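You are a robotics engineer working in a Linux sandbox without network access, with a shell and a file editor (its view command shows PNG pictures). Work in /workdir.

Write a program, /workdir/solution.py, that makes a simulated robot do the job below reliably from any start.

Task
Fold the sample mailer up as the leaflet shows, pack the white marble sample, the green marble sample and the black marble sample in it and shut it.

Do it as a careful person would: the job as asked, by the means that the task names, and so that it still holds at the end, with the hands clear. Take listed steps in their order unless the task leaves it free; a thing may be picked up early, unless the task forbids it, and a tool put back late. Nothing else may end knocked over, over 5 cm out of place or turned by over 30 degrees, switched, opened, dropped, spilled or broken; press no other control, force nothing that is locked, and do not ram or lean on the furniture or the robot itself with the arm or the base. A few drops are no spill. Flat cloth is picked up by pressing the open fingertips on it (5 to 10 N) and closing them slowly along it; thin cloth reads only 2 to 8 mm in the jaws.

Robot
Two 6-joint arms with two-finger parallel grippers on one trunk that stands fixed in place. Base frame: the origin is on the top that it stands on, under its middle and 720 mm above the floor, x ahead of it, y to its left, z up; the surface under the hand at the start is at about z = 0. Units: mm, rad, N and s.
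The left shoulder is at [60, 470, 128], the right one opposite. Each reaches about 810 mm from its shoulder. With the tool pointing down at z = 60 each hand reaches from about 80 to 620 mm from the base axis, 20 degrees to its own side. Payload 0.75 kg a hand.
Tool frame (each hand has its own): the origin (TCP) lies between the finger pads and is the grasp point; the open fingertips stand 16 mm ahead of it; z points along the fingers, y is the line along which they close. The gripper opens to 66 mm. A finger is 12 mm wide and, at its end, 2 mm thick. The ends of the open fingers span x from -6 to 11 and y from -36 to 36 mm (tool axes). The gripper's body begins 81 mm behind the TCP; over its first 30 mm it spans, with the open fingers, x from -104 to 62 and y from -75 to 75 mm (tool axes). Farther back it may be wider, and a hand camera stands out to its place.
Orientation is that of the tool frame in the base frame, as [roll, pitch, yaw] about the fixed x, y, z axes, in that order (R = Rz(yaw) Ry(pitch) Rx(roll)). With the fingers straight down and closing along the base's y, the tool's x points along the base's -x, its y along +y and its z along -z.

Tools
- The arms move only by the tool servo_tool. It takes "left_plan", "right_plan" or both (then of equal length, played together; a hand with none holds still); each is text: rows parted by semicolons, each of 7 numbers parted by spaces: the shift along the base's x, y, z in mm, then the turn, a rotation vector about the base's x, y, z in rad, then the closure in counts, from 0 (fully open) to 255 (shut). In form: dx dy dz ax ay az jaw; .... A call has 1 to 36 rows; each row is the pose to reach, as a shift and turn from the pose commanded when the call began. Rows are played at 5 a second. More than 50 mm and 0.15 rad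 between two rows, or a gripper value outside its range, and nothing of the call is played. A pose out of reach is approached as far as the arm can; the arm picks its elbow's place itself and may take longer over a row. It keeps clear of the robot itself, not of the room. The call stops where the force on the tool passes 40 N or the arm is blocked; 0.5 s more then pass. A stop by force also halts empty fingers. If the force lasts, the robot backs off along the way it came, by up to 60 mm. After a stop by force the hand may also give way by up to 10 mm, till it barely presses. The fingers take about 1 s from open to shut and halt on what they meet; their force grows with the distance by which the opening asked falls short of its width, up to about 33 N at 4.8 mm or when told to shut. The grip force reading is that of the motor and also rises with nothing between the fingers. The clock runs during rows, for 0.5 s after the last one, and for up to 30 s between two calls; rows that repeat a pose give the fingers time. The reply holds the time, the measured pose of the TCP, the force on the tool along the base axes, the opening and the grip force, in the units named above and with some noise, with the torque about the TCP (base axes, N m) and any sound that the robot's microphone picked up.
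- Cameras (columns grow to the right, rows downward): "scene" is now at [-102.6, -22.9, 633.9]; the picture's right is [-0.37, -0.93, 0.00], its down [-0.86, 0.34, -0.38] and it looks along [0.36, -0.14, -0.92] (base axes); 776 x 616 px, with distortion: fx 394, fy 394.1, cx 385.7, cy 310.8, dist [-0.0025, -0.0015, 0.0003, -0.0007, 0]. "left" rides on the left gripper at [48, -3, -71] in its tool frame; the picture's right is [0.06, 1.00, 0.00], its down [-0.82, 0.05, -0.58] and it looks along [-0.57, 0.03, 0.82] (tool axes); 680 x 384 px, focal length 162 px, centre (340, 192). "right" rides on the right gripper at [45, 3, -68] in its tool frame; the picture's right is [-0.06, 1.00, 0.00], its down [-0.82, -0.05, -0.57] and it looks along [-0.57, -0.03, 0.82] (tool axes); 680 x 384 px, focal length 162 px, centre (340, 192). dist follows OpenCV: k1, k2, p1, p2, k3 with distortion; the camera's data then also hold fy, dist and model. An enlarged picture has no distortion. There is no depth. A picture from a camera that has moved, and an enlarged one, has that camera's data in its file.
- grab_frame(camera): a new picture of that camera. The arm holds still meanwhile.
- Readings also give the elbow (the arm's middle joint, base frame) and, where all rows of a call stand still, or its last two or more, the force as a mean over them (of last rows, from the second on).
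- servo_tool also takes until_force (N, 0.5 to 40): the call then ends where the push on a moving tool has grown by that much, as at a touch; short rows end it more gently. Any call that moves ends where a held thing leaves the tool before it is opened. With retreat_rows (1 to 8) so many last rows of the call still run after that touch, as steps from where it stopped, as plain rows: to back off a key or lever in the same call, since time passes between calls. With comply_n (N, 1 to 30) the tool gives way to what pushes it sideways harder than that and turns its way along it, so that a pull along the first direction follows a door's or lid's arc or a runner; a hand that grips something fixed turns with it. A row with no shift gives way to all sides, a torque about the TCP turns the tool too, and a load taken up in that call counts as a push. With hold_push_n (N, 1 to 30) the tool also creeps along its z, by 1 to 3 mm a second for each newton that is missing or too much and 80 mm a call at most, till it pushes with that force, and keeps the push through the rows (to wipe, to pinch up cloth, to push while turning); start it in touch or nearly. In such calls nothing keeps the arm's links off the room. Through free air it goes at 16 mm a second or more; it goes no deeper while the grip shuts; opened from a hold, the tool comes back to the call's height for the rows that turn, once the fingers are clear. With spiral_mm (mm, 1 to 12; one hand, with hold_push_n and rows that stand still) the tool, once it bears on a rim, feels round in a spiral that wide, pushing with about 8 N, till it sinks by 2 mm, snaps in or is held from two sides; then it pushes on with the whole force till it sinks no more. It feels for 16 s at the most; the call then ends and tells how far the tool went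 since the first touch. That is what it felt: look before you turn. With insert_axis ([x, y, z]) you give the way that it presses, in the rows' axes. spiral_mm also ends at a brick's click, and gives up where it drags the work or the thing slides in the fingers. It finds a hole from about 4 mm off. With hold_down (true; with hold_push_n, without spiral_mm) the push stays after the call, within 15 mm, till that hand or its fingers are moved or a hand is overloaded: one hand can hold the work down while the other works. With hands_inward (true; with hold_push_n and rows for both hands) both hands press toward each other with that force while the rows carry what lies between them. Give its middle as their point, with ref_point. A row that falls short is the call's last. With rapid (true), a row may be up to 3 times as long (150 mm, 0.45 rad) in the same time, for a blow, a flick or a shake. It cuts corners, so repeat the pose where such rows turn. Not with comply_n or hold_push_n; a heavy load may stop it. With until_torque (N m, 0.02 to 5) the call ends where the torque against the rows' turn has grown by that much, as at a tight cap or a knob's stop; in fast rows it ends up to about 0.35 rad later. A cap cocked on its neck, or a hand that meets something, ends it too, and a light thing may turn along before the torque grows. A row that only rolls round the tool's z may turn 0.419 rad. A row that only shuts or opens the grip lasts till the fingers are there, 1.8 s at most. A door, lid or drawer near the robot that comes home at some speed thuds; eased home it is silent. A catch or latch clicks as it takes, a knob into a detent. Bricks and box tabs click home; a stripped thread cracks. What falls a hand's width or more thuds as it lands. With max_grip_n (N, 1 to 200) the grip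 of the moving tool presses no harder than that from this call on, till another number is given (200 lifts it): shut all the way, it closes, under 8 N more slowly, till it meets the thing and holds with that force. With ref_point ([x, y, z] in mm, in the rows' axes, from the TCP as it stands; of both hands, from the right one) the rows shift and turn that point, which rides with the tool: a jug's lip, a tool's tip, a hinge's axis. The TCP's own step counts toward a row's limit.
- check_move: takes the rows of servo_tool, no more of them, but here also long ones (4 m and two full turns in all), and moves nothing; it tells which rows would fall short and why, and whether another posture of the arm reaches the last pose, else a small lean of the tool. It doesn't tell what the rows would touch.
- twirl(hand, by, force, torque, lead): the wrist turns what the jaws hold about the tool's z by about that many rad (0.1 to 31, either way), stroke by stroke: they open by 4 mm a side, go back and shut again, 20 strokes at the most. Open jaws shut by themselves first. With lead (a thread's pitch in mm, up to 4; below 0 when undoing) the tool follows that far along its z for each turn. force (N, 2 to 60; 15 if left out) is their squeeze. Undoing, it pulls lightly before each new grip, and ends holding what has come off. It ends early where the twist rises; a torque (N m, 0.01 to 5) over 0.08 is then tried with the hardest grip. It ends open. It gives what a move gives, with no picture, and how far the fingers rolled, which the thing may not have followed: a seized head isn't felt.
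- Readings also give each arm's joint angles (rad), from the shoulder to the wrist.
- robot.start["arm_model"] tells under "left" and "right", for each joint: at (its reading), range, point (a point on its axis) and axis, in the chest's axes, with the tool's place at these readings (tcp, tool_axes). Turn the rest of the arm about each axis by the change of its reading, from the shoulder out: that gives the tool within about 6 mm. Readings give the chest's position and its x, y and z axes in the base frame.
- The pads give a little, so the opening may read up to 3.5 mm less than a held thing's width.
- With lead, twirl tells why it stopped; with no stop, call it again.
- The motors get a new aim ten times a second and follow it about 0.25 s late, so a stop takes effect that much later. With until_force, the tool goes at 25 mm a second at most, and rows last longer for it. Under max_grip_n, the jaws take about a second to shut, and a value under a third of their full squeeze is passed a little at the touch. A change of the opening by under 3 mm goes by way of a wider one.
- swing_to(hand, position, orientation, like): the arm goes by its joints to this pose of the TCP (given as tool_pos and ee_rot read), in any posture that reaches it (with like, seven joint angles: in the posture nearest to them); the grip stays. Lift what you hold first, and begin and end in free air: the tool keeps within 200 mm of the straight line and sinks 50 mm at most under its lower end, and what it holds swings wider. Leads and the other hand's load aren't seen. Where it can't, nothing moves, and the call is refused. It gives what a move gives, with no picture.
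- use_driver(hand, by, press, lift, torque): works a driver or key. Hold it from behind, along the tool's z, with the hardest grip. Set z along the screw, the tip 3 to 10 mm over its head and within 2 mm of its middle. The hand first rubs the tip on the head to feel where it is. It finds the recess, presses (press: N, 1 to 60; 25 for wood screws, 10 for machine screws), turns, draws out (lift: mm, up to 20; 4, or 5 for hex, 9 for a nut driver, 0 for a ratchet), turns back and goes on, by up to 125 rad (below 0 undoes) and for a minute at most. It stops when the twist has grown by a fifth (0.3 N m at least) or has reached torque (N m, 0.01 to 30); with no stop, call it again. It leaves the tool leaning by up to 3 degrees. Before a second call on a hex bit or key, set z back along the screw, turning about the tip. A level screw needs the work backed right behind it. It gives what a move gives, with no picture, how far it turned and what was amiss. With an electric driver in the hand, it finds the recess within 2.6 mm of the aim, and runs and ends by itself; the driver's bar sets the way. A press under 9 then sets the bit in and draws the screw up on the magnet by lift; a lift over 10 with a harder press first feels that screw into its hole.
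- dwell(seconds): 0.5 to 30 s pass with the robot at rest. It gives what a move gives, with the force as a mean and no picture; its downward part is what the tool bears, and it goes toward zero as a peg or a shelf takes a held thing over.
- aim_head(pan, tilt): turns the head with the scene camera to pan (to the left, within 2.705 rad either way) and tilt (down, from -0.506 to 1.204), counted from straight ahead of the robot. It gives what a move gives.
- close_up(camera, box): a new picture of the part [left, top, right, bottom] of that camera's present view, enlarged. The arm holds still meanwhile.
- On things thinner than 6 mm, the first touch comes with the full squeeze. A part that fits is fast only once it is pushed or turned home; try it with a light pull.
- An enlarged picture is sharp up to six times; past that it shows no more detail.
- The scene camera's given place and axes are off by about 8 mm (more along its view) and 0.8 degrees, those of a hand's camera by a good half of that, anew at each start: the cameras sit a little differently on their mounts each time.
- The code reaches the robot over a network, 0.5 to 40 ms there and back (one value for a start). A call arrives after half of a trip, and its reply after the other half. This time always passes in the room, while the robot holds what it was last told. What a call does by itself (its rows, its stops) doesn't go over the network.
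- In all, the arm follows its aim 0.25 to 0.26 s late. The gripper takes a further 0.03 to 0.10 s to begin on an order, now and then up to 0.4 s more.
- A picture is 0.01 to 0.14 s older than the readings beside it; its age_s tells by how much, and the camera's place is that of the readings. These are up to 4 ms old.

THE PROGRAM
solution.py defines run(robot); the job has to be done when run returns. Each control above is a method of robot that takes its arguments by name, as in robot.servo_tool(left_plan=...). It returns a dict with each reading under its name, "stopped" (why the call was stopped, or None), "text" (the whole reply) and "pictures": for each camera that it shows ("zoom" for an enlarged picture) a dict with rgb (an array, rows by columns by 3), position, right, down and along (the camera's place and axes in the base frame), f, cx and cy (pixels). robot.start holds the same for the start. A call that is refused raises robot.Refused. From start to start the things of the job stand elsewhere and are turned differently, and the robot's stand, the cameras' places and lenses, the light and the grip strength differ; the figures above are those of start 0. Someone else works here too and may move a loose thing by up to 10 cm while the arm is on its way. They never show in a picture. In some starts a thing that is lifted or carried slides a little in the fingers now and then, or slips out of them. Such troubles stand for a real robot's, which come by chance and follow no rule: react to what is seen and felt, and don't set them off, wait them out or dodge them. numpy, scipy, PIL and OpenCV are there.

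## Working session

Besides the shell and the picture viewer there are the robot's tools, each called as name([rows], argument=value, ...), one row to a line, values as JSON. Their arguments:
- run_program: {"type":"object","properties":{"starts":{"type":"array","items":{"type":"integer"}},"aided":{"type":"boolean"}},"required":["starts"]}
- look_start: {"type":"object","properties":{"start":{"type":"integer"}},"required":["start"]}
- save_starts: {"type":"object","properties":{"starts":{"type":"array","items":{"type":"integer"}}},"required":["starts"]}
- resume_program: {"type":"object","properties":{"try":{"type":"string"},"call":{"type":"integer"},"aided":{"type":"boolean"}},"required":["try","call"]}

Start 0 reads:
time_s: 0.0
left_tool_pos: [287.5, -13.2, 202.0]
left_ee_rot: [3.121, -0.01, 3.135]
left_contact_force: [0.1, -1.8, 0.9]
left_ft_torque: [-0.01, 0.03, 0.0]
left_finger_gap: 66.2
left_gripper_force: 0.0
left_joint angles: [1.131, 0.834, 0.0, 0.337, 0.002, 1.993, 1.122]
left_elbow: [171.7, 233.5, 285.2]
right_tool_pos: [375.2, -409.8, 295.3]
right_ee_rot: [-3.137, -0.016, -3.134]
right_contact_force: [0.4, -0.3, -0.4]
right_ft_torque: [0.0, 0.04, 0.01]
right_finger_gap: 66.1
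right_gripper_force: 0.1
right_joint angles: [0.19, -0.094, 0.0, 1.456, -0.002, 1.798, 0.183]
right_elbow: [89.8, -462.5, 432.9]
chest position: [-0.0, 0.0, 127.9]
chest axes: [[1.0, 0.0004, 0.0], [-0.0004, 1.0, 0.0], [0.0, 0.0, 1.0]]
head pan, tilt: [-0.379, 1.176]
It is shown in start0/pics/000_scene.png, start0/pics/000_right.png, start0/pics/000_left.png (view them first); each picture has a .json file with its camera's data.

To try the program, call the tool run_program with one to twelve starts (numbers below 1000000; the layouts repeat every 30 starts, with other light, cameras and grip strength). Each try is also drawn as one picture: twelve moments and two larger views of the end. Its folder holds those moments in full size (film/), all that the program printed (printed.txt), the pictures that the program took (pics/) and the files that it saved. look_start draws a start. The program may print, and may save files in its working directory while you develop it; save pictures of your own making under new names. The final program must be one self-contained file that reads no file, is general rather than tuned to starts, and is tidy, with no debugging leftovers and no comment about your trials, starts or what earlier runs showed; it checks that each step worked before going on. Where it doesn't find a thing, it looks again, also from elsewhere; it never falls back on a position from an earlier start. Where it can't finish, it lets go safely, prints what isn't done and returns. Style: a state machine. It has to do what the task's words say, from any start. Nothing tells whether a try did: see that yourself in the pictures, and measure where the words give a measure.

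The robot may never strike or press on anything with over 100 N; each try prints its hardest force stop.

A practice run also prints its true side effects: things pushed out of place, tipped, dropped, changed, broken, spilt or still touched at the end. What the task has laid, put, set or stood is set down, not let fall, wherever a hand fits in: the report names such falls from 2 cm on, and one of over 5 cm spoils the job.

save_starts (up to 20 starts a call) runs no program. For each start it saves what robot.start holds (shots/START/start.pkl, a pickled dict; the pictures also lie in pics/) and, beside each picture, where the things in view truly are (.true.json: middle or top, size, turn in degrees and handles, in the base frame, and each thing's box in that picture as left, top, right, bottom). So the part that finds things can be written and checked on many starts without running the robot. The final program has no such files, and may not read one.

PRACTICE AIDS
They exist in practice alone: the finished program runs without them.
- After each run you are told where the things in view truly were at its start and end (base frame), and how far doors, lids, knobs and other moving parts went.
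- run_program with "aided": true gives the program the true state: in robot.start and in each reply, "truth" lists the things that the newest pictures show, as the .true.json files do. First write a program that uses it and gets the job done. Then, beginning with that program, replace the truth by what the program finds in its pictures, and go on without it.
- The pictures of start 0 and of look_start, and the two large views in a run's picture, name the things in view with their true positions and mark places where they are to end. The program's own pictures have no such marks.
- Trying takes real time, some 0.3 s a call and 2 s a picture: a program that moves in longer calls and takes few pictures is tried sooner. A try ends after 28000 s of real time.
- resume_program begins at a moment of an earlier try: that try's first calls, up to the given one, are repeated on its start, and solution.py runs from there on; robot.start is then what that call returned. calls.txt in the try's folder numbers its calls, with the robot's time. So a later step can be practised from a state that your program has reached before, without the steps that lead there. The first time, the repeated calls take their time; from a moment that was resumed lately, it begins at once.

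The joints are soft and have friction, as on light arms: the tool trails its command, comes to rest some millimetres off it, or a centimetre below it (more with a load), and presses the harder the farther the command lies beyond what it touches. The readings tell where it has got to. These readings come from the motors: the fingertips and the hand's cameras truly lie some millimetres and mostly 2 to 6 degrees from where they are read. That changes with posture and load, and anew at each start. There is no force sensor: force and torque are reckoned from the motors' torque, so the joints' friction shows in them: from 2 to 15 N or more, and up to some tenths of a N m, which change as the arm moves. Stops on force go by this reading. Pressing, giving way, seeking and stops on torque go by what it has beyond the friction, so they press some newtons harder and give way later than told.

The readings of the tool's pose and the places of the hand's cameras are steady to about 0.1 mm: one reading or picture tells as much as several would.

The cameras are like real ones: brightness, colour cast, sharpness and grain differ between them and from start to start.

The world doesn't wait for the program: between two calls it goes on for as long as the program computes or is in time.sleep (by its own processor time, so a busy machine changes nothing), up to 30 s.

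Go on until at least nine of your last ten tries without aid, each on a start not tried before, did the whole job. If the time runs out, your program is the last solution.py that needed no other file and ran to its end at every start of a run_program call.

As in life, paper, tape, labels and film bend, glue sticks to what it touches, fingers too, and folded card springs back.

```bash
cd /workdir; ls -laR . | head -50; nproc; free -g; python3 -c "import cv2, numpy, scipy; print(cv2.__version__, numpy.__version__, scipy.__version__)"
```

```text
.:
total 16
drwxr-xr-x  4 agent agent 4096 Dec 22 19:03 .
drwxr-xr-x 22 root  root  4096 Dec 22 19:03 ..
drwxr-xr-x  2 agent agent 4096 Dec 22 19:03 pics
drwxr-xr-x  3 agent agent 4096 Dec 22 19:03 start0

./pics:
total 8
drwxr-xr-x 2 agent agent 4096 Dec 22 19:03 .
drwxr-xr-x 4 agent agent 4096 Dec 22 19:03 ..

./start0:
total 12
drwxr-xr-x 3 agent agent 4096 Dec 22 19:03 .
drwxr-xr-x 4 agent agent 4096 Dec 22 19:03 ..
drwxr-xr-x 2 agent agent 4096 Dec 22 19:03 pics

./start0/pics:
total 1204
drwxr-xr-x 2 agent agent   4096 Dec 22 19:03 .
drwxr-xr-x 3 agent agent   4096 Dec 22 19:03 ..
-rw-r--r-- 1 agent agent    195 Jan  1  1970 000_left.json
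-rw-r--r-- 1 agent agent 333658 Jan  1  1970 000_left.png
-rw-r--r-- 1 agent agent    198 Jan  1  1970 000_right.json
-rw-r--r-- 1 agent agent 302969 Jan  1  1970 000_right.png
-rw-r--r-- 1 agent agent    275 Jan  1  1970 000_scene.json
-rw-r--r-- 1 agent agent 571307 Jan  1  1970 000_scene.png
2
               total        used        free      shared  buff/cache   available
Mem:               3           0           3           0           0           3
Swap:              0           0           0
4.12.0 2.3.5 1.16.1
```

View /workdir/start0/pics/000_scene.png

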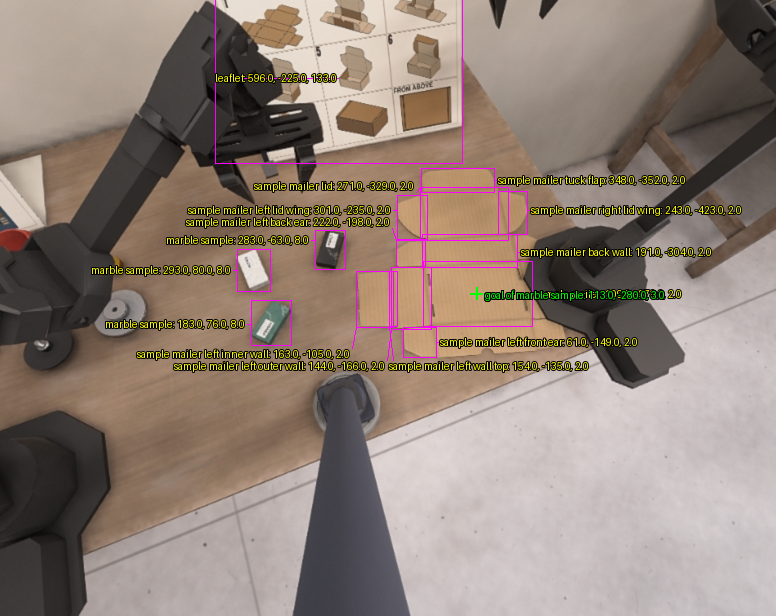

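View /workdir/start0/pics/000_right.png

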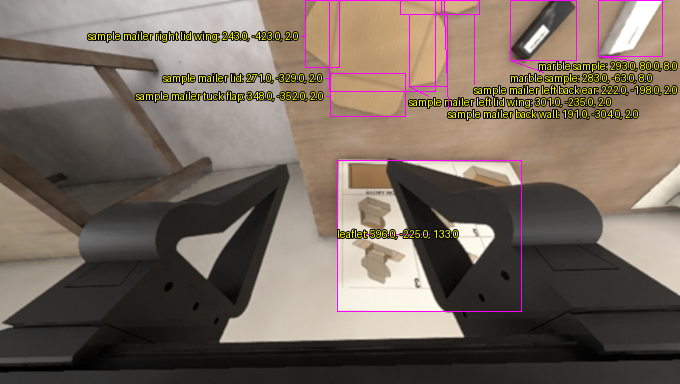

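View /workdir/start0/pics/000_left.png

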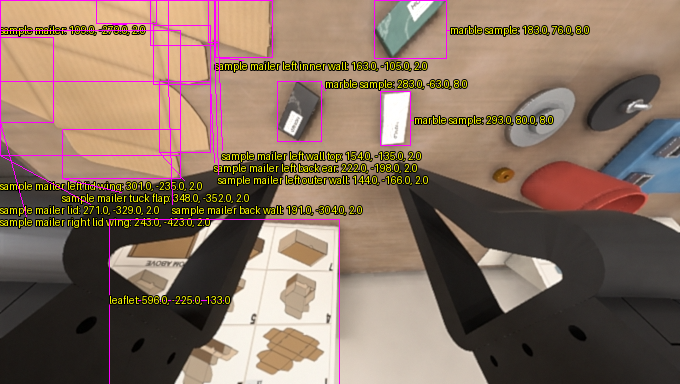

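save_starts(starts=[0,1,2,3,4,5,6,7,8,9,10,11,12,13,14,15,16,17,18,19])

```text
shots/0: start.pkl, pics/000_scene.true.json, pics/000_right.true.json, pics/000_left.true.json
shots/1: start.pkl, pics/000_scene.true.json, pics/000_right.true.json, pics/000_left.true.json
shots/2: start.pkl, pics/000_scene.true.json, pics/000_right.true.json, pics/000_left.true.json
shots/3: start.pkl, pics/000_scene.true.json, pics/000_right.true.json, pics/000_left.true.json
shots/4: start.pkl, pics/000_scene.true.json, pics/000_right.true.json, pics/000_left.true.json
shots/5: start.pkl, pics/000_scene.true.json, pics/000_right.true.json, pics/000_left.true.json
shots/6: start.pkl, pics/000_scene.true.json, pics/000_right.true.json, pics/000_left.true.json
shots/7: start.pkl, pics/000_scene.true.json, pics/000_right.true.json, pics/000_left.true.json
shots/8: start.pkl, pics/000_scene.true.json, pics/000_right.true.json, pics/000_left.true.json
shots/9: start.pkl, pics/000_scene.true.json, pics/000_right.true.json, pics/000_left.true.json
shots/10: start.pkl, pics/000_scene.true.json, pics/000_right.true.json, pics/000_left.true.json
shots/11: start.pkl, pics/000_scene.true.json, pics/000_right.true.json, pics/000_left.true.json
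shots/12: start.pkl, pics/000_scene.true.json, pics/000_right.true.json, pics/000_left.true.json
shots/13: start.pkl, pics/000_scene.true.json, pics/000_right.true.json, pics/000_left.true.json
shots/14: start.pkl, pics/000_scene.true.json, pics/000_right.true.json, pics/000_left.true.json
shots/15: start.pkl, pics/000_scene.true.json, pics/000_right.true.json, pics/000_left.true.json
shots/16: start.pkl, pics/000_scene.true.json, pics/000_right.true.json, pics/000_left.true.json
shots/17: start.pkl, pics/000_scene.true.json, pics/000_right.true.json, pics/000_left.true.json
shots/18: start.pkl, pics/000_scene.true.json, pics/000_right.true.json, pics/000_left.true.json
shots/19: start.pkl, pics/000_scene.true.json, pics/000_right.true.json, pics/000_left.true.json
```

```bash
cd /workdir; cat start0/pics/*.json; ls -R shots | head -40
```

```text
{"position": [240.3, -18.1, 273.2], "right": [-0.0519, 0.9984, 0.0207], "down": [0.8223, 0.0311, 0.5682], "along": [0.5667, 0.0466, -0.8227], "f": 161.9, "cx": 340.0, "cy": 192.0, "age_s": 0.027}{"position": [331.7, -407.2, 365.3], "right": [0.0535, 0.9986, -0.0069], "down": [0.8257, -0.0404, 0.5626], "along": [0.5616, -0.0357, -0.8266], "f": 161.9, "cx": 340.0, "cy": 192.0, "age_s": 0.015}{"position": [-102.6, -22.9, 633.9], "right": [-0.3689, -0.9295, 0.0], "down": [-0.8579, 0.3405, -0.3848], "along": [0.3577, -0.142, -0.923], "f": 394.0, "cx": 385.7, "cy": 310.8, "fy": 394.1, "dist": [-0.0025, -0.0015, 0.0003, -0.0007, 0], "model": "radial", "age_s": 0.036}shots:
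0
1
10
11
12
13
14
15
16
17
18
19
2
3
4
5
6
7
8
9

shots/0:
pics
start.pkl

shots/0/pics:
000_left.json
000_left.png
000_left.true.json
000_right.json
000_right.png
000_right.true.json
000_scene.json
000_scene.png
000_scene.true.json

shots/1:
pics
start.pkl
```

save_starts(starts=[20,21,22,23,24,25,26,27,28,29])

```text
shots/20: start.pkl, pics/000_scene.true.json, pics/000_right.true.json, pics/000_left.true.json
shots/21: start.pkl, pics/000_scene.true.json, pics/000_right.true.json, pics/000_left.true.json
shots/22: start.pkl, pics/000_scene.true.json, pics/000_right.true.json, pics/000_left.true.json
shots/23: start.pkl, pics/000_scene.true.json, pics/000_right.true.json, pics/000_left.true.json
shots/24: start.pkl, pics/000_scene.true.json, pics/000_right.true.json, pics/000_left.true.json
shots/25: start.pkl, pics/000_scene.true.json, pics/000_right.true.json, pics/000_left.true.json
shots/26: start.pkl, pics/000_scene.true.json, pics/000_right.true.json, pics/000_left.true.json
shots/27: start.pkl, pics/000_scene.true.json, pics/000_right.true.json, pics/000_left.true.json
shots/28: start.pkl, pics/000_scene.true.json, pics/000_right.true.json, pics/000_left.true.json
shots/29: start.pkl, pics/000_scene.true.json, pics/000_right.true.json, pics/000_left.true.json
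```

```bash
cd /workdir; cat shots/0/pics/000_scene.true.json; echo; python3 -c "
import pickle
d=pickle.load(open('shots/0/start.pkl','rb'))
for k,v in d.items():
    if k=='pictures':
        for c,p in v.items(): print(c,{a:(b if a!='rgb' else b.shape) for a,b in p.items()})
    else: print(k,v)
"
```

```text
{"time_s": 0.0, "things": [{"name": "sample mailer", "centre": [109.0, -279.0, 2.0], "size": [176.0, 113.0, 3.0], "yaw": -107.0, "tilt": 0, "foot_top_z": [0.0, 3.0], "box": [423, 261, 532, 326]}, {"name": "marble sample", "centre": [293.0, 80.0, 8.0], "size": [70.0, 35.0, 16.0], "yaw": 5.0, "tilt": 0, "foot_top_z": [0.0, 16.0], "box": [237, 249, 270, 291]}, {"name": "sample mailer inside", "top": [113.0, -280.0, 3.0], "size": [132.0, 86.0], "yaw": -107.0}, {"name": "marble sample", "centre": [183.0, 76.0, 8.0], "size": [70.0, 35.0, 16.0], "yaw": 133.0, "tilt": 0, "foot_top_z": [0.0, 16.0], "box": [251, 300, 291, 345]}, {"name": "marble sample", "centre": [283.0, -63.0, 8.0], "size": [70.0, 35.0, 16.0], "yaw": -33.0, "tilt": 0, "foot_top_z": [0.0, 16.0], "box": [315, 230, 345, 269]}, {"name": "sample mailer left inner wall", "centre": [163.0, -105.0, 2.0], "handles": [[169.0, -85.0, 2.0]], "moves": "turns", "axis": [0.96, -0.29, 0.0], "pivot": [155.0, -132.0, 2.0], "now": 0.0, "shut_open": [90.0, 0.0], "box": [356, 271, 393, 327]}, {"name": "sample mailer left wall top", "centre": [154.0, -135.0, 2.0], "moves": "turns", "axis": [0.96, -0.29, 0.0], "pivot": [153.0, -139.0, 2.0], "now": 0.0, "shut_open": [90.0, 0.0], "box": [389, 271, 397, 326]}, {"name": "sample mailer left back ear", "centre": [222.0, -198.0, 2.0], "handles": [[224.0, -179.0, 2.0]], "moves": "turns", "axis": [0.96, -0.29, 0.0], "pivot": [217.0, -223.0, 2.0], "now": 0.0, "shut_open": [90.0, 0.0],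 "box": [396, 240, 425, 267]}, {"name": "sample mailer left outer wall", "centre": [144.0, -166.0, 2.0], "moves": "turns", "axis": [0.96, -0.29, 0.0], "pivot": [136.0, -194.0, 2.0], "now": -0.0, "shut_open": [90.0, 0.0], "box": [391, 267, 431, 329]}, {"name": "sample mailer left lid wing", "centre": [301.0, -235.0, 2.0], "handles": [[318.0, -220.0, 2.0]], "moves": "turns", "axis": [0.96, -0.29, 0.0], "pivot": [293.0, -254.0, 2.0], "now": 0.0, "shut_open": [90.0, 0.0], "box": [397, 195, 427, 239]}, {"name": "sample mailer tuck flap", "centre": [348.0, -352.0, 2.0], "handles": [[365.0, -357.0, 2.0]], "moves": "turns", "axis": [-0.29, -0.96, 0.0], "pivot": [324.0, -345.0, 2.0], "now": -0.0, "shut_open": [90.0, 0.0], "box": [421, 168, 494, 192]}, {"name": "sample mailer lid", "centre": [271.0, -329.0, 2.0], "moves": "turns", "axis": [-0.29, -0.96, 0.0], "pivot": [219.0, -312.0, 2.0], "now": -0.0, "shut_open": [90.0, 0.0], "box": [420, 187, 508, 240]}, {"name": "sample mailer right lid wing", "centre": [243.0, -423.0, 2.0], "handles": [[249.0, -445.0, 2.0]], "moves": "turns", "axis": [-0.96, 0.29, 0.0], "pivot": [247.0, -402.0, 2.0], "now": 0.0, "shut_open": [90.0, 0.0], "box": [498, 191, 527, 234]}, {"name": "sample mailer left front ear", "centre": [61.0, -149.0, 2.0], "handles": [[71.0, -131.0, 2.0]], "moves": "turns", "axis": [0.96, -0.29, 0.0], "pivot": [52.0, -172.0, 2.0], "now": -0.0, "shut_open": [90.0, 0.0], "box": [403, 327, 436, 357]}, {"name": "leaflet", "centre": [596.0, -225.0, 133.0], "size": [420.0, 193.0, 265.0], "yaw": -97.0, "tilt": 0, "foot_top_z": [0.0, 265.0], "box": [215, -3, 462, 163]}, {"name": "sample mailer back wall", "centre": [191.0, -304.0, 2.0], "moves": "turns", "axis": [-0.29, -0.96, 0.0], "pivot": [163.0, -295.0, 2.0], "now": -0.0, "shut_open":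 [90.0, 0.0], "box": [422, 234, 517, 267]}]}
stopped None
text time_s: 0.0
left_tool_pos: [287.5, -13.2, 202.0]
left_ee_rot: [3.121, -0.01, 3.135]
left_contact_force: [0.1, -1.8, 0.9]
left_ft_torque: [-0.01, 0.03, 0.0]
left_finger_gap: 66.2
left_gripper_force: 0.0
left_joint angles: [1.131, 0.834, 0.0, 0.337, 0.002, 1.993, 1.122]
left_elbow: [171.7, 233.5, 285.2]
right_tool_pos: [375.2, -409.8, 295.3]
right_ee_rot: [-3.137, -0.016, -3.134]
right_contact_force: [0.4, -0.3, -0.4]
right_ft_torque: [0.0, 0.04, 0.01]
right_finger_gap: 66.1
right_gripper_force: 0.1
right_joint angles: [0.19, -0.094, 0.0, 1.456, -0.002, 1.798, 0.183]
right_elbow: [89.8, -462.5, 432.9]
chest position: [-0.0, 0.0, 127.9]
chest axes: [[1.0, 0.0004, 0.0], [-0.0004, 1.0, 0.0], [0.0, 0.0, 1.0]]
head pan, tilt: [-0.379, 1.176]
time_s 0.0
left_tool_pos [287.5, -13.2, 202.0]
left_ee_rot [3.121, -0.01, 3.135]
left_contact_force [0.1, -1.8, 0.9]
left_ft_torque [-0.01, 0.03, 0.0]
left_finger_gap 66.2
left_gripper_force 0.0
left_joint angles [1.131, 0.834, 0.0, 0.337, 0.002, 1.993, 1.122]
left_elbow [171.7, 233.5, 285.2]
right_tool_pos [375.2, -409.8, 295.3]
right_ee_rot [-3.137, -0.016, -3.134]
right_contact_force [0.4, -0.3, -0.4]
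right_ft_torque [0.0, 0.04, 0.01]
right_finger_gap 66.1
right_gripper_force 0.1
right_joint angles [0.19, -0.094, 0.0, 1.456, -0.002, 1.798, 0.183]
right_elbow [89.8, -462.5, 432.9]
chest position [-0.0, 0.0, 127.9]
chest axes [[1.0, 0.0004, 0.0], [-0.0004, 1.0, 0.0], [0.0, 0.0, 1.0]]
head pan, tilt [-0.379, 1.176]
scene {'position': array([-102.6,  -22.9,  633.9]), 'right': array([-0.3689, -0.9295,  0.    ]), 'down': array([-0.8579,  0.3405, -0.3848]), 'along': array([ 0.3577, -0.142 , -0.923 ]), 'f': 394.0, 'cx': 385.7, 'cy': 310.8, 'fy': 394.1, 'dist': array([-0.0025, -0.0015,  0.0003, -0.0007,  0.    ]), 'model': 'radial', 'age_s': 0.036, 'rgb': (616, 776, 3)}
right {'position': array([ 331.7, -407.2,  365.3]), 'right': array([ 0.0535,  0.9986, -0.0069]), 'down': array([ 0.8257, -0.0404,  0.5626]), 'along': array([ 0.5616, -0.0357, -0.8266]), 'f': 161.9, 'cx': 340.0, 'cy': 192.0, 'age_s': 0.015, 'rgb': (384, 680, 3)}
left {'position': array([240.3, -18.1, 273.2]), 'right': array([-0.0519,  0.9984,  0.0207]), 'down': array([0.8223, 0.0311, 0.5682]), 'along': array([ 0.5667,  0.0466, -0.8227]), 'f': 161.9, 'cx': 340.0, 'cy': 192.0, 'age_s': 0.027, 'rgb': (384, 680, 3)}
arm_model {'left': {'at': [1.13062, 0.83514, 0.0, 0.33702, 0.00105, 1.99282, 1.12207], 'range': [[-3.05433, 3.05433], [-1.81514, 1.22173], [0.0, 0.0], [0.03491, 3.10669], [-3.05433, 3.05433], [-1.8326, 2.19911], [-3.05433, 3.05433]], 'point': [[60.0, 470.0, -48.0], [60.0, 470.0, 0.0], [60.0, 470.0, 0.0], [171.8, 232.6, 157.2], [250.3, 65.9, 234.9], [289.6, -17.5, 273.7], [288.4, -15.3, 169.0]], 'axis': [[0.0, 0.0, -1.0], [0.9047, 0.4261, 0.0], [0.0, 0.0, 0.0], [0.9047, 0.4261, 0.0], [-0.3926, 0.8338, -0.3882], [0.9049, 0.4257, -0.001], [0.0108, -0.0207, 0.9997]], 'slides': [False, False, False, False, False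, False, False], 'tcp': [287.5, -13.4, 74.0], 'tool_axes': [[-0.9999, 0.0082, 0.0102], [0.0084, 0.9998, 0.0206], [-0.01, 0.0207, -0.9997]]}, 'right': {'at': [0.18972, -0.09512, 0.0, 1.45543, -0.00227, 1.79856, 0.18239], 'range': [[-3.05433, 3.05433], [-1.81514, 1.22173], [0.0, 0.0], [0.03491, 3.10669], [-3.05433, 3.05433], [-1.8326, 2.19911], [-3.05433, 3.05433]], 'point': [[60.0, -470.0, -48.0], [60.0, -470.0, 0.0], [60.0, -470.0, 0.0], [90.3, -464.2, 304.3], [282.3, -427.3, 346.1], [378.4, -408.9, 367.0], [376.6, -409.5, 262.3]], 'axis': [[0.0, 0.0, 1.0], [-0.1885, 0.9821, 0.0], [0.0, 0.0, 0.0], [-0.1885, 0.9821, 0.0], [0.9604, 0.1844, 0.2089], [-0.188, 0.9822, -0.0022], [-0.0166, -0.0054, -0.9998]], 'slides': [False, False, False, False, False, False, False], 'tcp': [375.1, -410.0, 167.3], 'tool_axes': [[-0.9999, -0.0059, 0.0158], [-0.006, 1.0, -0.0053], [-0.0158, -0.0054, -0.9999]]}}
```

View /workdir/shots/0/pics/000_scene.png

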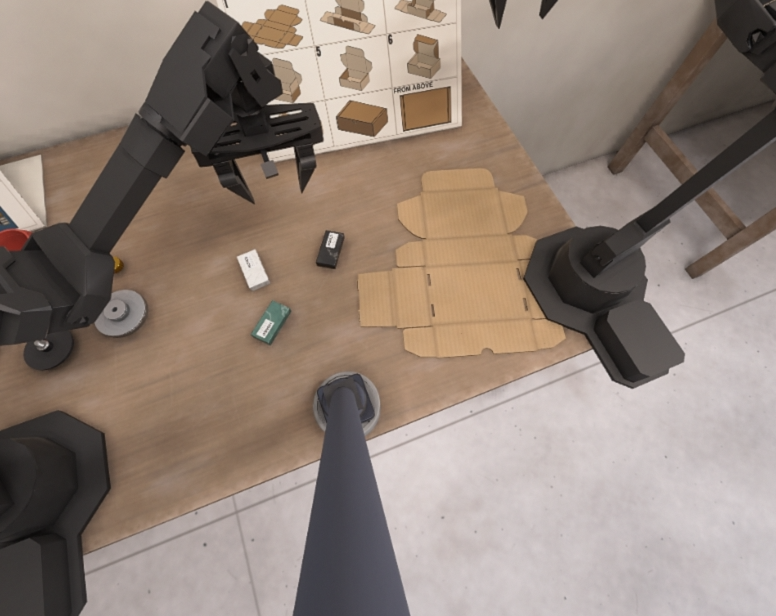

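```bash
cd /workdir; mkdir -p view; python3 -c "
import cv2, numpy as np, json
for b in range(3):
    ims=[]
    for i in range(b*12,min(30,b*12+12)):
        im=cv2.imread(f'shots/{i}/pics/000_scene.png'); im=cv2.resize(im,(500,397),interpolation=cv2.INTER_AREA)
        cv2.putText(im,str(i),(5,390),0,1,(0,0,255),2); ims.append(im)
    while len(ims)%4: ims.append(ims[0]*0)
    cv2.imwrite(f'view/m{b}.png',np.vstack([np.hstack(ims[k:k+4]) for k in range(0,len(ims),4)]))
for i in range(30):
    T={}
    for c in ['scene','left','right']:
        for t in json.load(open(f'shots/{i}/pics/000_{c}.true.json'))['things']:
            T[(t['name'],tuple(t.get('centre',t.get('top'))))]=t
    s=''
    for (n,c),t in T.items():
        if n in('sample mailer','leaflet'): s+=f' {n[:7]} {c[:2]} {t[\"size\"]} {t[\"yaw\"]}'
    for (n,c),t in T.items():
        if 'marble' in n: s+=f' M{c[:2]} {t[\"yaw\"]}'
    print(i,s.replace('.0',''), set(n for n,c in T if 'mailer' not in n)-{'leaflet','marble sample'})
"
```

```text
0  sample  (109, -279) [176, 113, 3] -107 leaflet (596, -225) [420, 193, 265] -97 M(293, 80) 5 M(183, 76) 133 M(283, -63) -33 set()
1  sample  (74, -260) [176, 113, 3] -85 leaflet (628, 640) [420, 193, 265] -90 M(231, 52) 55 M(269, -78) -172 M(369, 60) -118 {'tumbler barrel', 'bearing block', 'tumbler frame', 'barrel lid', 'thumb nut'}
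2  sample  (72, -255) [176, 113, 3] -96 M(472, 5) -123 M(234, 56) 136 M(126, 25) -139 {'tumbler barrel', 'bearing block', 'tumbler frame', 'barrel lid', 'thumb nut'}
3  sample  (63, -210) [176, 113, 3] -76 leaflet (607, -271) [420, 193, 265] -94 leaflet (629, 640) [420, 193, 265] -90 M(270, 44) 75 M(388, -59) -134 M(352, 62) 178 {'tumbler barrel', 'bearing block', 'tumbler frame', 'barrel lid', 'thumb nut'}
4  sample  (91, -269) [176, 113, 3] -108 leaflet (585, -275) [420, 193, 265] -98 M(362, -88) 136 M(171, -30) 154 M(406, 58) -23 {'barrel lid'}
5  sample  (175, -325) [176, 113, 3] -102 M(102, 48) -111 M(265, -75) -72 M(292, 95) -152 {'thumb nut', 'bearing block', 'barrel lid', 'tumbler barrel'}
6  sample  (107, -240) [176, 113, 3] -114 M(180, 37) 163 M(243, 137) -84 M(280, -41) 114 {'tumbler barrel', 'bearing block', 'tumbler frame', 'barrel lid', 'thumb nut'}
7  sample  (137, -279) [176, 113, 3] -87 M(316, -68) 75 M(328, 143) 67 M(212, -38) 68 {'thumb nut', 'bearing block', 'barrel lid', 'tumbler barrel'}
8  sample  (200, -261) [176, 113, 3] -85 M(264, -31) 39 M(401, -92) -7 M(259, 165) -79 {'tumbler barrel', 'bearing block', 'tumbler frame', 'barrel lid', 'thumb nut'}
9  sample  (185, -263) [176, 113, 3] -123 leaflet (628, 640) [420, 193, 265] -90 M(194, 81) 9 M(247, -27) 71 M(332, 53) 104 {'thumb nut', 'barrel lid', 'tumbler frame', 'tumbler barrel'}
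10  sample  (133, -282) [176, 113, 3] -85 leaflet (561, -265) [420, 193, 265] -79 M(186, -36) -23 M(299, 44) 48 M(145, 108) -71 set()
11  sample  (98, -298) [176, 113, 3] -86 leaflet (628, 640) [420, 193, 265] -90 leaflet (498, -245) [420, 193, 265] -89 M(264, -32) 88 M(328, 62) -142 M(353, -52) 77 {'thumb nut', 'barrel lid', 'tumbler frame', 'tumbler barrel'}
12  sample  (76, -232) [176, 113, 3] -107 leaflet (520, -271) [420, 193, 265] -86 leaflet (629, 640) [420, 193, 265] -90 M(140, 18) -151 M(283, 76) 125 M(452, 37) 167 {'tumbler barrel', 'bearing block', 'tumbler frame', 'barrel lid', 'thumb nut'}
13  sample  (89, -215) [176, 113, 3] -81 leaflet (629, 640) [420, 193, 265] -90 M(199, 66) -53 M(349, -64) 36 M(313, 55) -179 {'tumbler barrel', 'bearing block', 'tumbler frame', 'barrel lid', 'thumb nut'}
14  sample  (48, -274) [176, 113, 3] -102 leaflet (628, 640) [420, 193, 265] -90 M(243, 7) -78 M(275, -87) -58 M(370, 44) -60 {'thumb nut', 'barrel lid', 'tumbler frame', 'tumbler barrel'}
15  sample  (49, -168) [176, 113, 3] -99 M(406, 25) 5 M(388, -48) -180 M(261, 101) -48 {'thumb nut', 'barrel lid'}
16  sample  (192, -247) [176, 113, 3] -122 M(230, 10) 22 M(364, -67) -74 M(333, 32) 60 {'tumbler barrel', 'bearing block', 'tumbler frame', 'barrel lid', 'thumb nut'}
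17  sample  (61, -285) [176, 113, 3] -73 leaflet (521, -255) [420, 193, 265] -69 leaflet (629, 640) [420, 193, 265] -90 M(266, -11) -158 M(419, 94) -171 M(157, 151) 11 {'tumbler barrel', 'bearing block', 'tumbler frame', 'barrel lid', 'thumb nut'}
18  sample  (143, -209) [176, 113, 3] -106 M(257, 136) -43 M(311, -71) 71 M(406, 109) 40 set()
19  sample  (215, -337) [176, 113, 3] 163 leaflet (628, 540) [420, 193, 265] -90 M(10, -150) -53 M(289, -99) 78 M(187, -22) -10 {'thumb nut', 'bearing block', 'tumbler frame', 'tumbler barrel'}
20  sample  (69, -249) [176, 113, 3] -60 leaflet (628, 640) [420, 193, 265] -90 leaflet (561, -257) [420, 193, 265] -83 M(228, 51) 114 M(354, -76) -54 M(344, 34) 149 {'thumb nut', 'barrel lid', 'tumbler frame', 'tumbler barrel'}
21  sample  (117, -240) [176, 113, 3] -100 leaflet (628, 640) [420, 193, 265] -90 M(357, -85) -18 M(98, 36) 167 M(240, -90) 0 {'tumbler barrel', 'bearing block', 'tumbler frame', 'barrel lid', 'thumb nut'}
22  sample  (35, -254) [176, 113, 3] -93 leaflet (587, -164) [420, 193, 265] -88 M(123, 72) -92 M(320, -77) -84 M(233, 36) -48 set()
23  sample  (168, -285) [176, 113, 3] -120 M(126, 27) -102 M(237, 30) -53 M(353, 13) 2 {'thumb nut', 'bearing block', 'barrel lid', 'tumbler barrel'}
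24  sample  (64, -270) [176, 113, 3] -108 leaflet (629, 640) [420, 193, 265] -90 M(246, -31) 180 M(326, 21) 91 M(285, 112) -38 {'tumbler barrel', 'bearing block', 'tumbler frame', 'barrel lid', 'thumb nut'}
25  sample  (18, -180) [176, 113, 3] -116 leaflet (504, -223) [420, 193, 265] -90 M(190, -102) 125 M(326, -115) -7 M(124, 56) 19 {'thumb nut', 'barrel lid'}
26  sample  (214, -334) [176, 113, 3] -107 M(316, -27) 152 M(200, -2) -118 M(387, -120) -122 {'thumb nut', 'tumbler barrel', 'barrel lid'}
27  sample  (138, -288) [176, 113, 3] -102 leaflet (629, 640) [420, 193, 265] -90 M(315, -81) -42 M(421, -93) 71 M(200, 53) 173 {'tumbler barrel', 'bearing block', 'tumbler frame', 'barrel lid', 'thumb nut'}
28  sample  (183, -208) [176, 113, 3] -88 leaflet (577, -143) [420, 193, 265] -90 M(243, 157) -119 M(297, -30) 33 M(409, 49) -36 set()
29  sample  (56, -273) [176, 113, 3] -98 leaflet (628, 640) [420, 193, 265] -90 leaflet (510, -277) [420, 193, 265] -85 M(264, -22) -92 M(400, -10) -176 M(221, 112) -149 {'thumb nut', 'barrel lid', 'tumbler frame', 'tumbler barrel'}
```

View /workdir/view/m0.png

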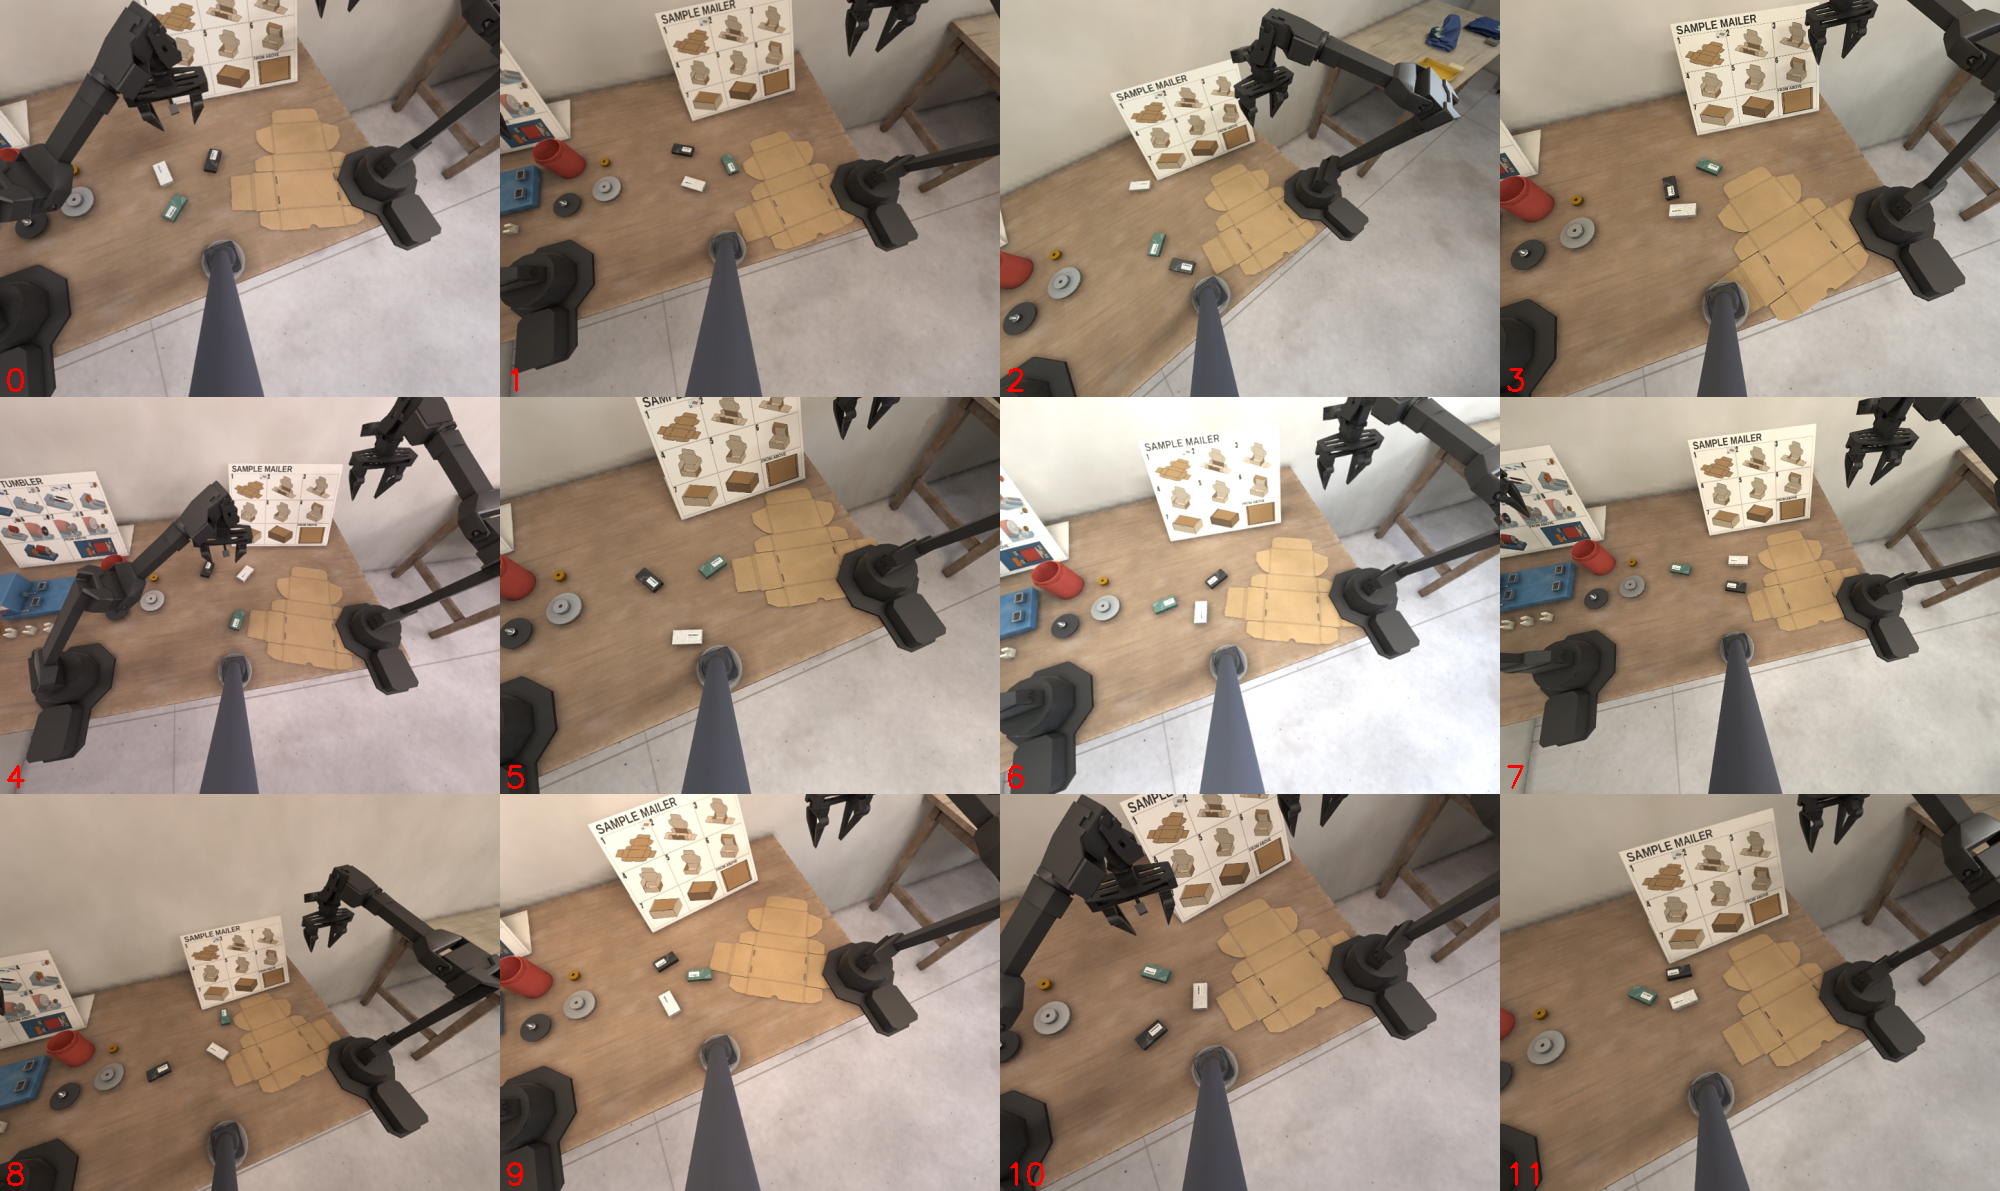

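View /workdir/view/m1.png

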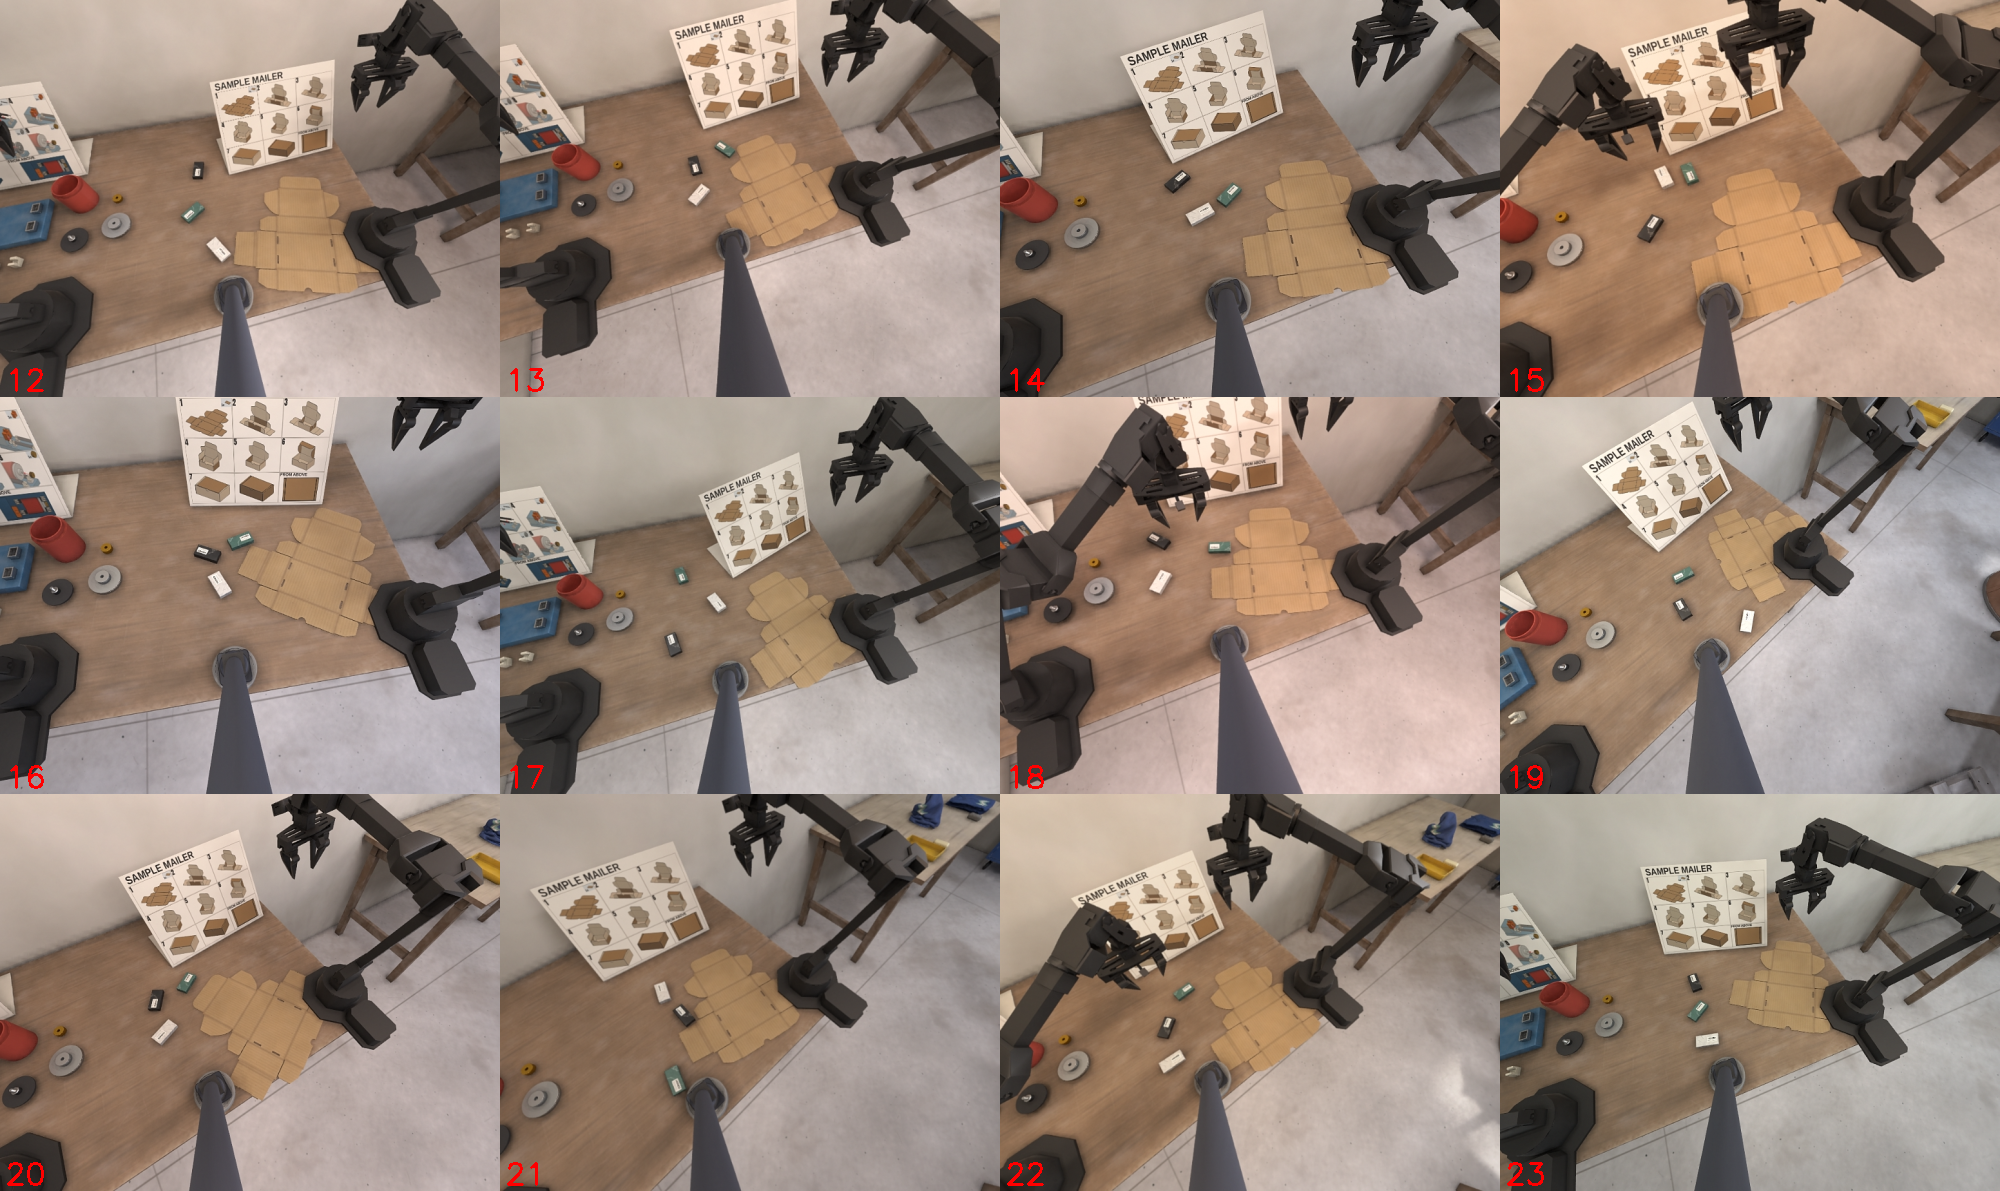

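View /workdir/view/m2.png

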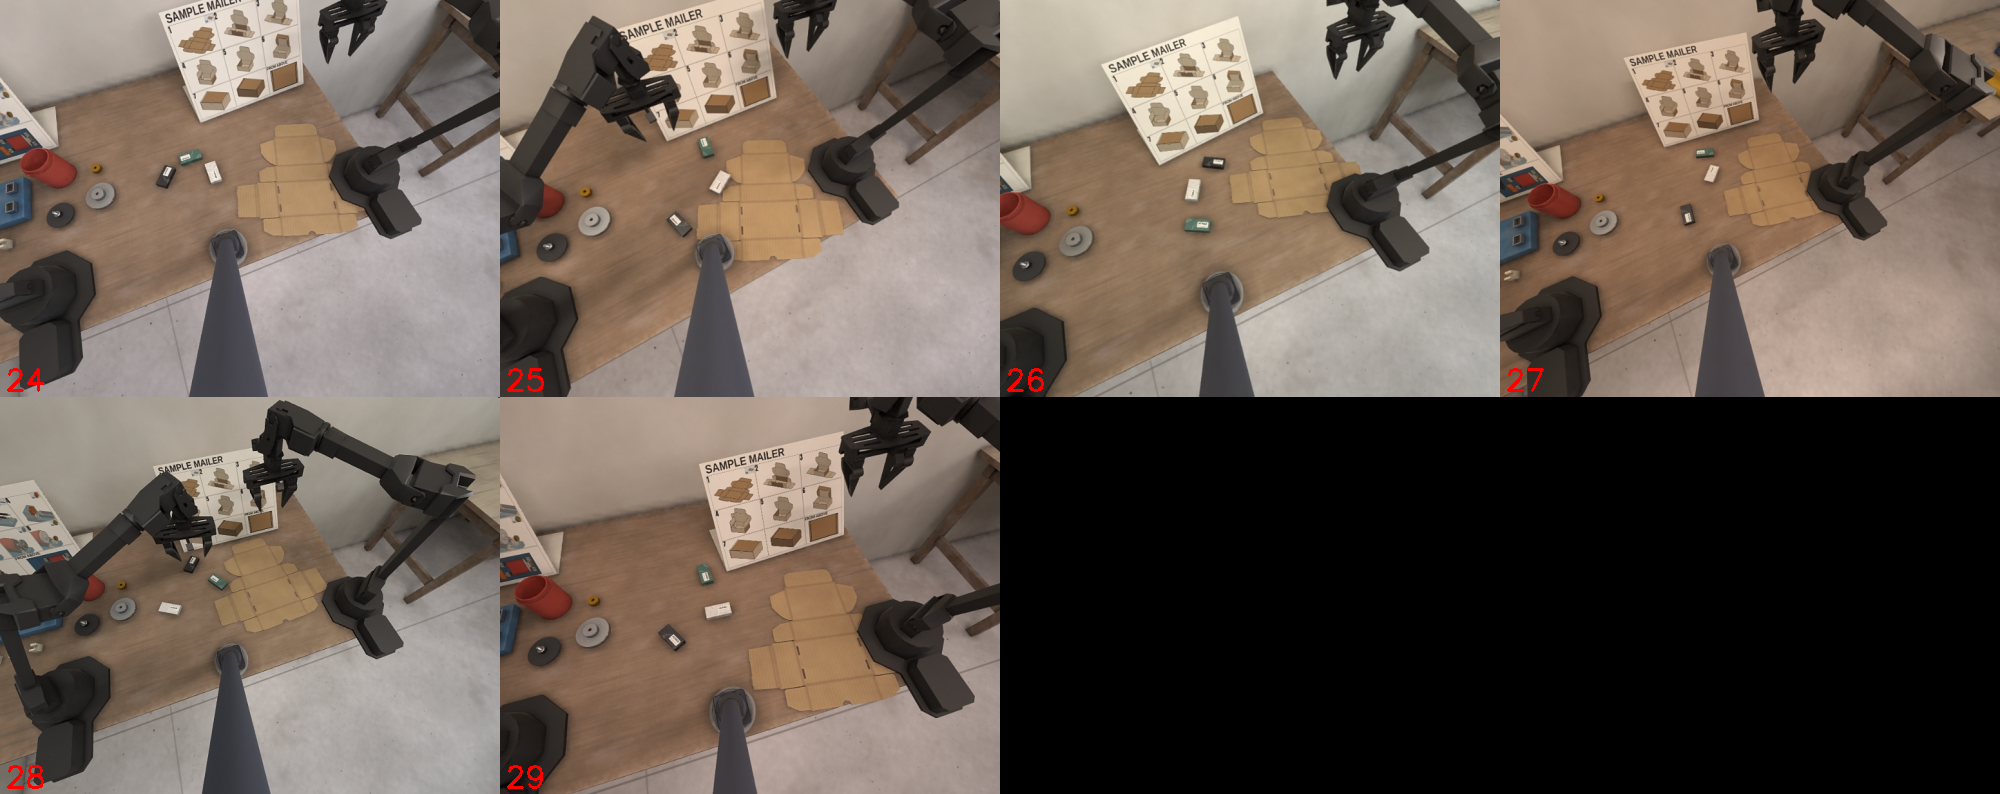

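```bash
cd /workdir; cat > solution.py <<'E'
import numpy as np, cv2
def save(n,p): cv2.imwrite(n,p['rgb'][:,:,::-1])
def run(robot):
    print([m for m in dir(robot) if not m.startswith('_')])
    print(robot.start['truth'])
    r=robot.aim_head(pan=-0.3,tilt=0.65)
    print(r['text']); print(r.keys())
    r=robot.grab_frame(camera='scene'); p=r['pictures']['scene']
    L=[t for t in r['truth'] if t['name']=='leaflet'] if isinstance(r['truth'],list) else None
    print(r['truth'])
    def proj(P):
        d=np.array(P)-p['position']; z=d@p['along']
        return p['cx']+p['f']*(d@p['right'])/z, p['cy']+p['f']*(d@p['down'])/z
    u,v=proj([577,-143,133])
    for k,(du,dv) in enumerate([(0,0)]):
        r=robot.close_up(camera='scene',box=[int(u-130),int(v-100),int(u+130),int(v+100)])
        print(r['text'], {a:b for a,b in r['pictures']['zoom'].items() if a!='rgb'}, r['pictures']['zoom']['rgb'].shape)
E
```

```text
(no output)
```

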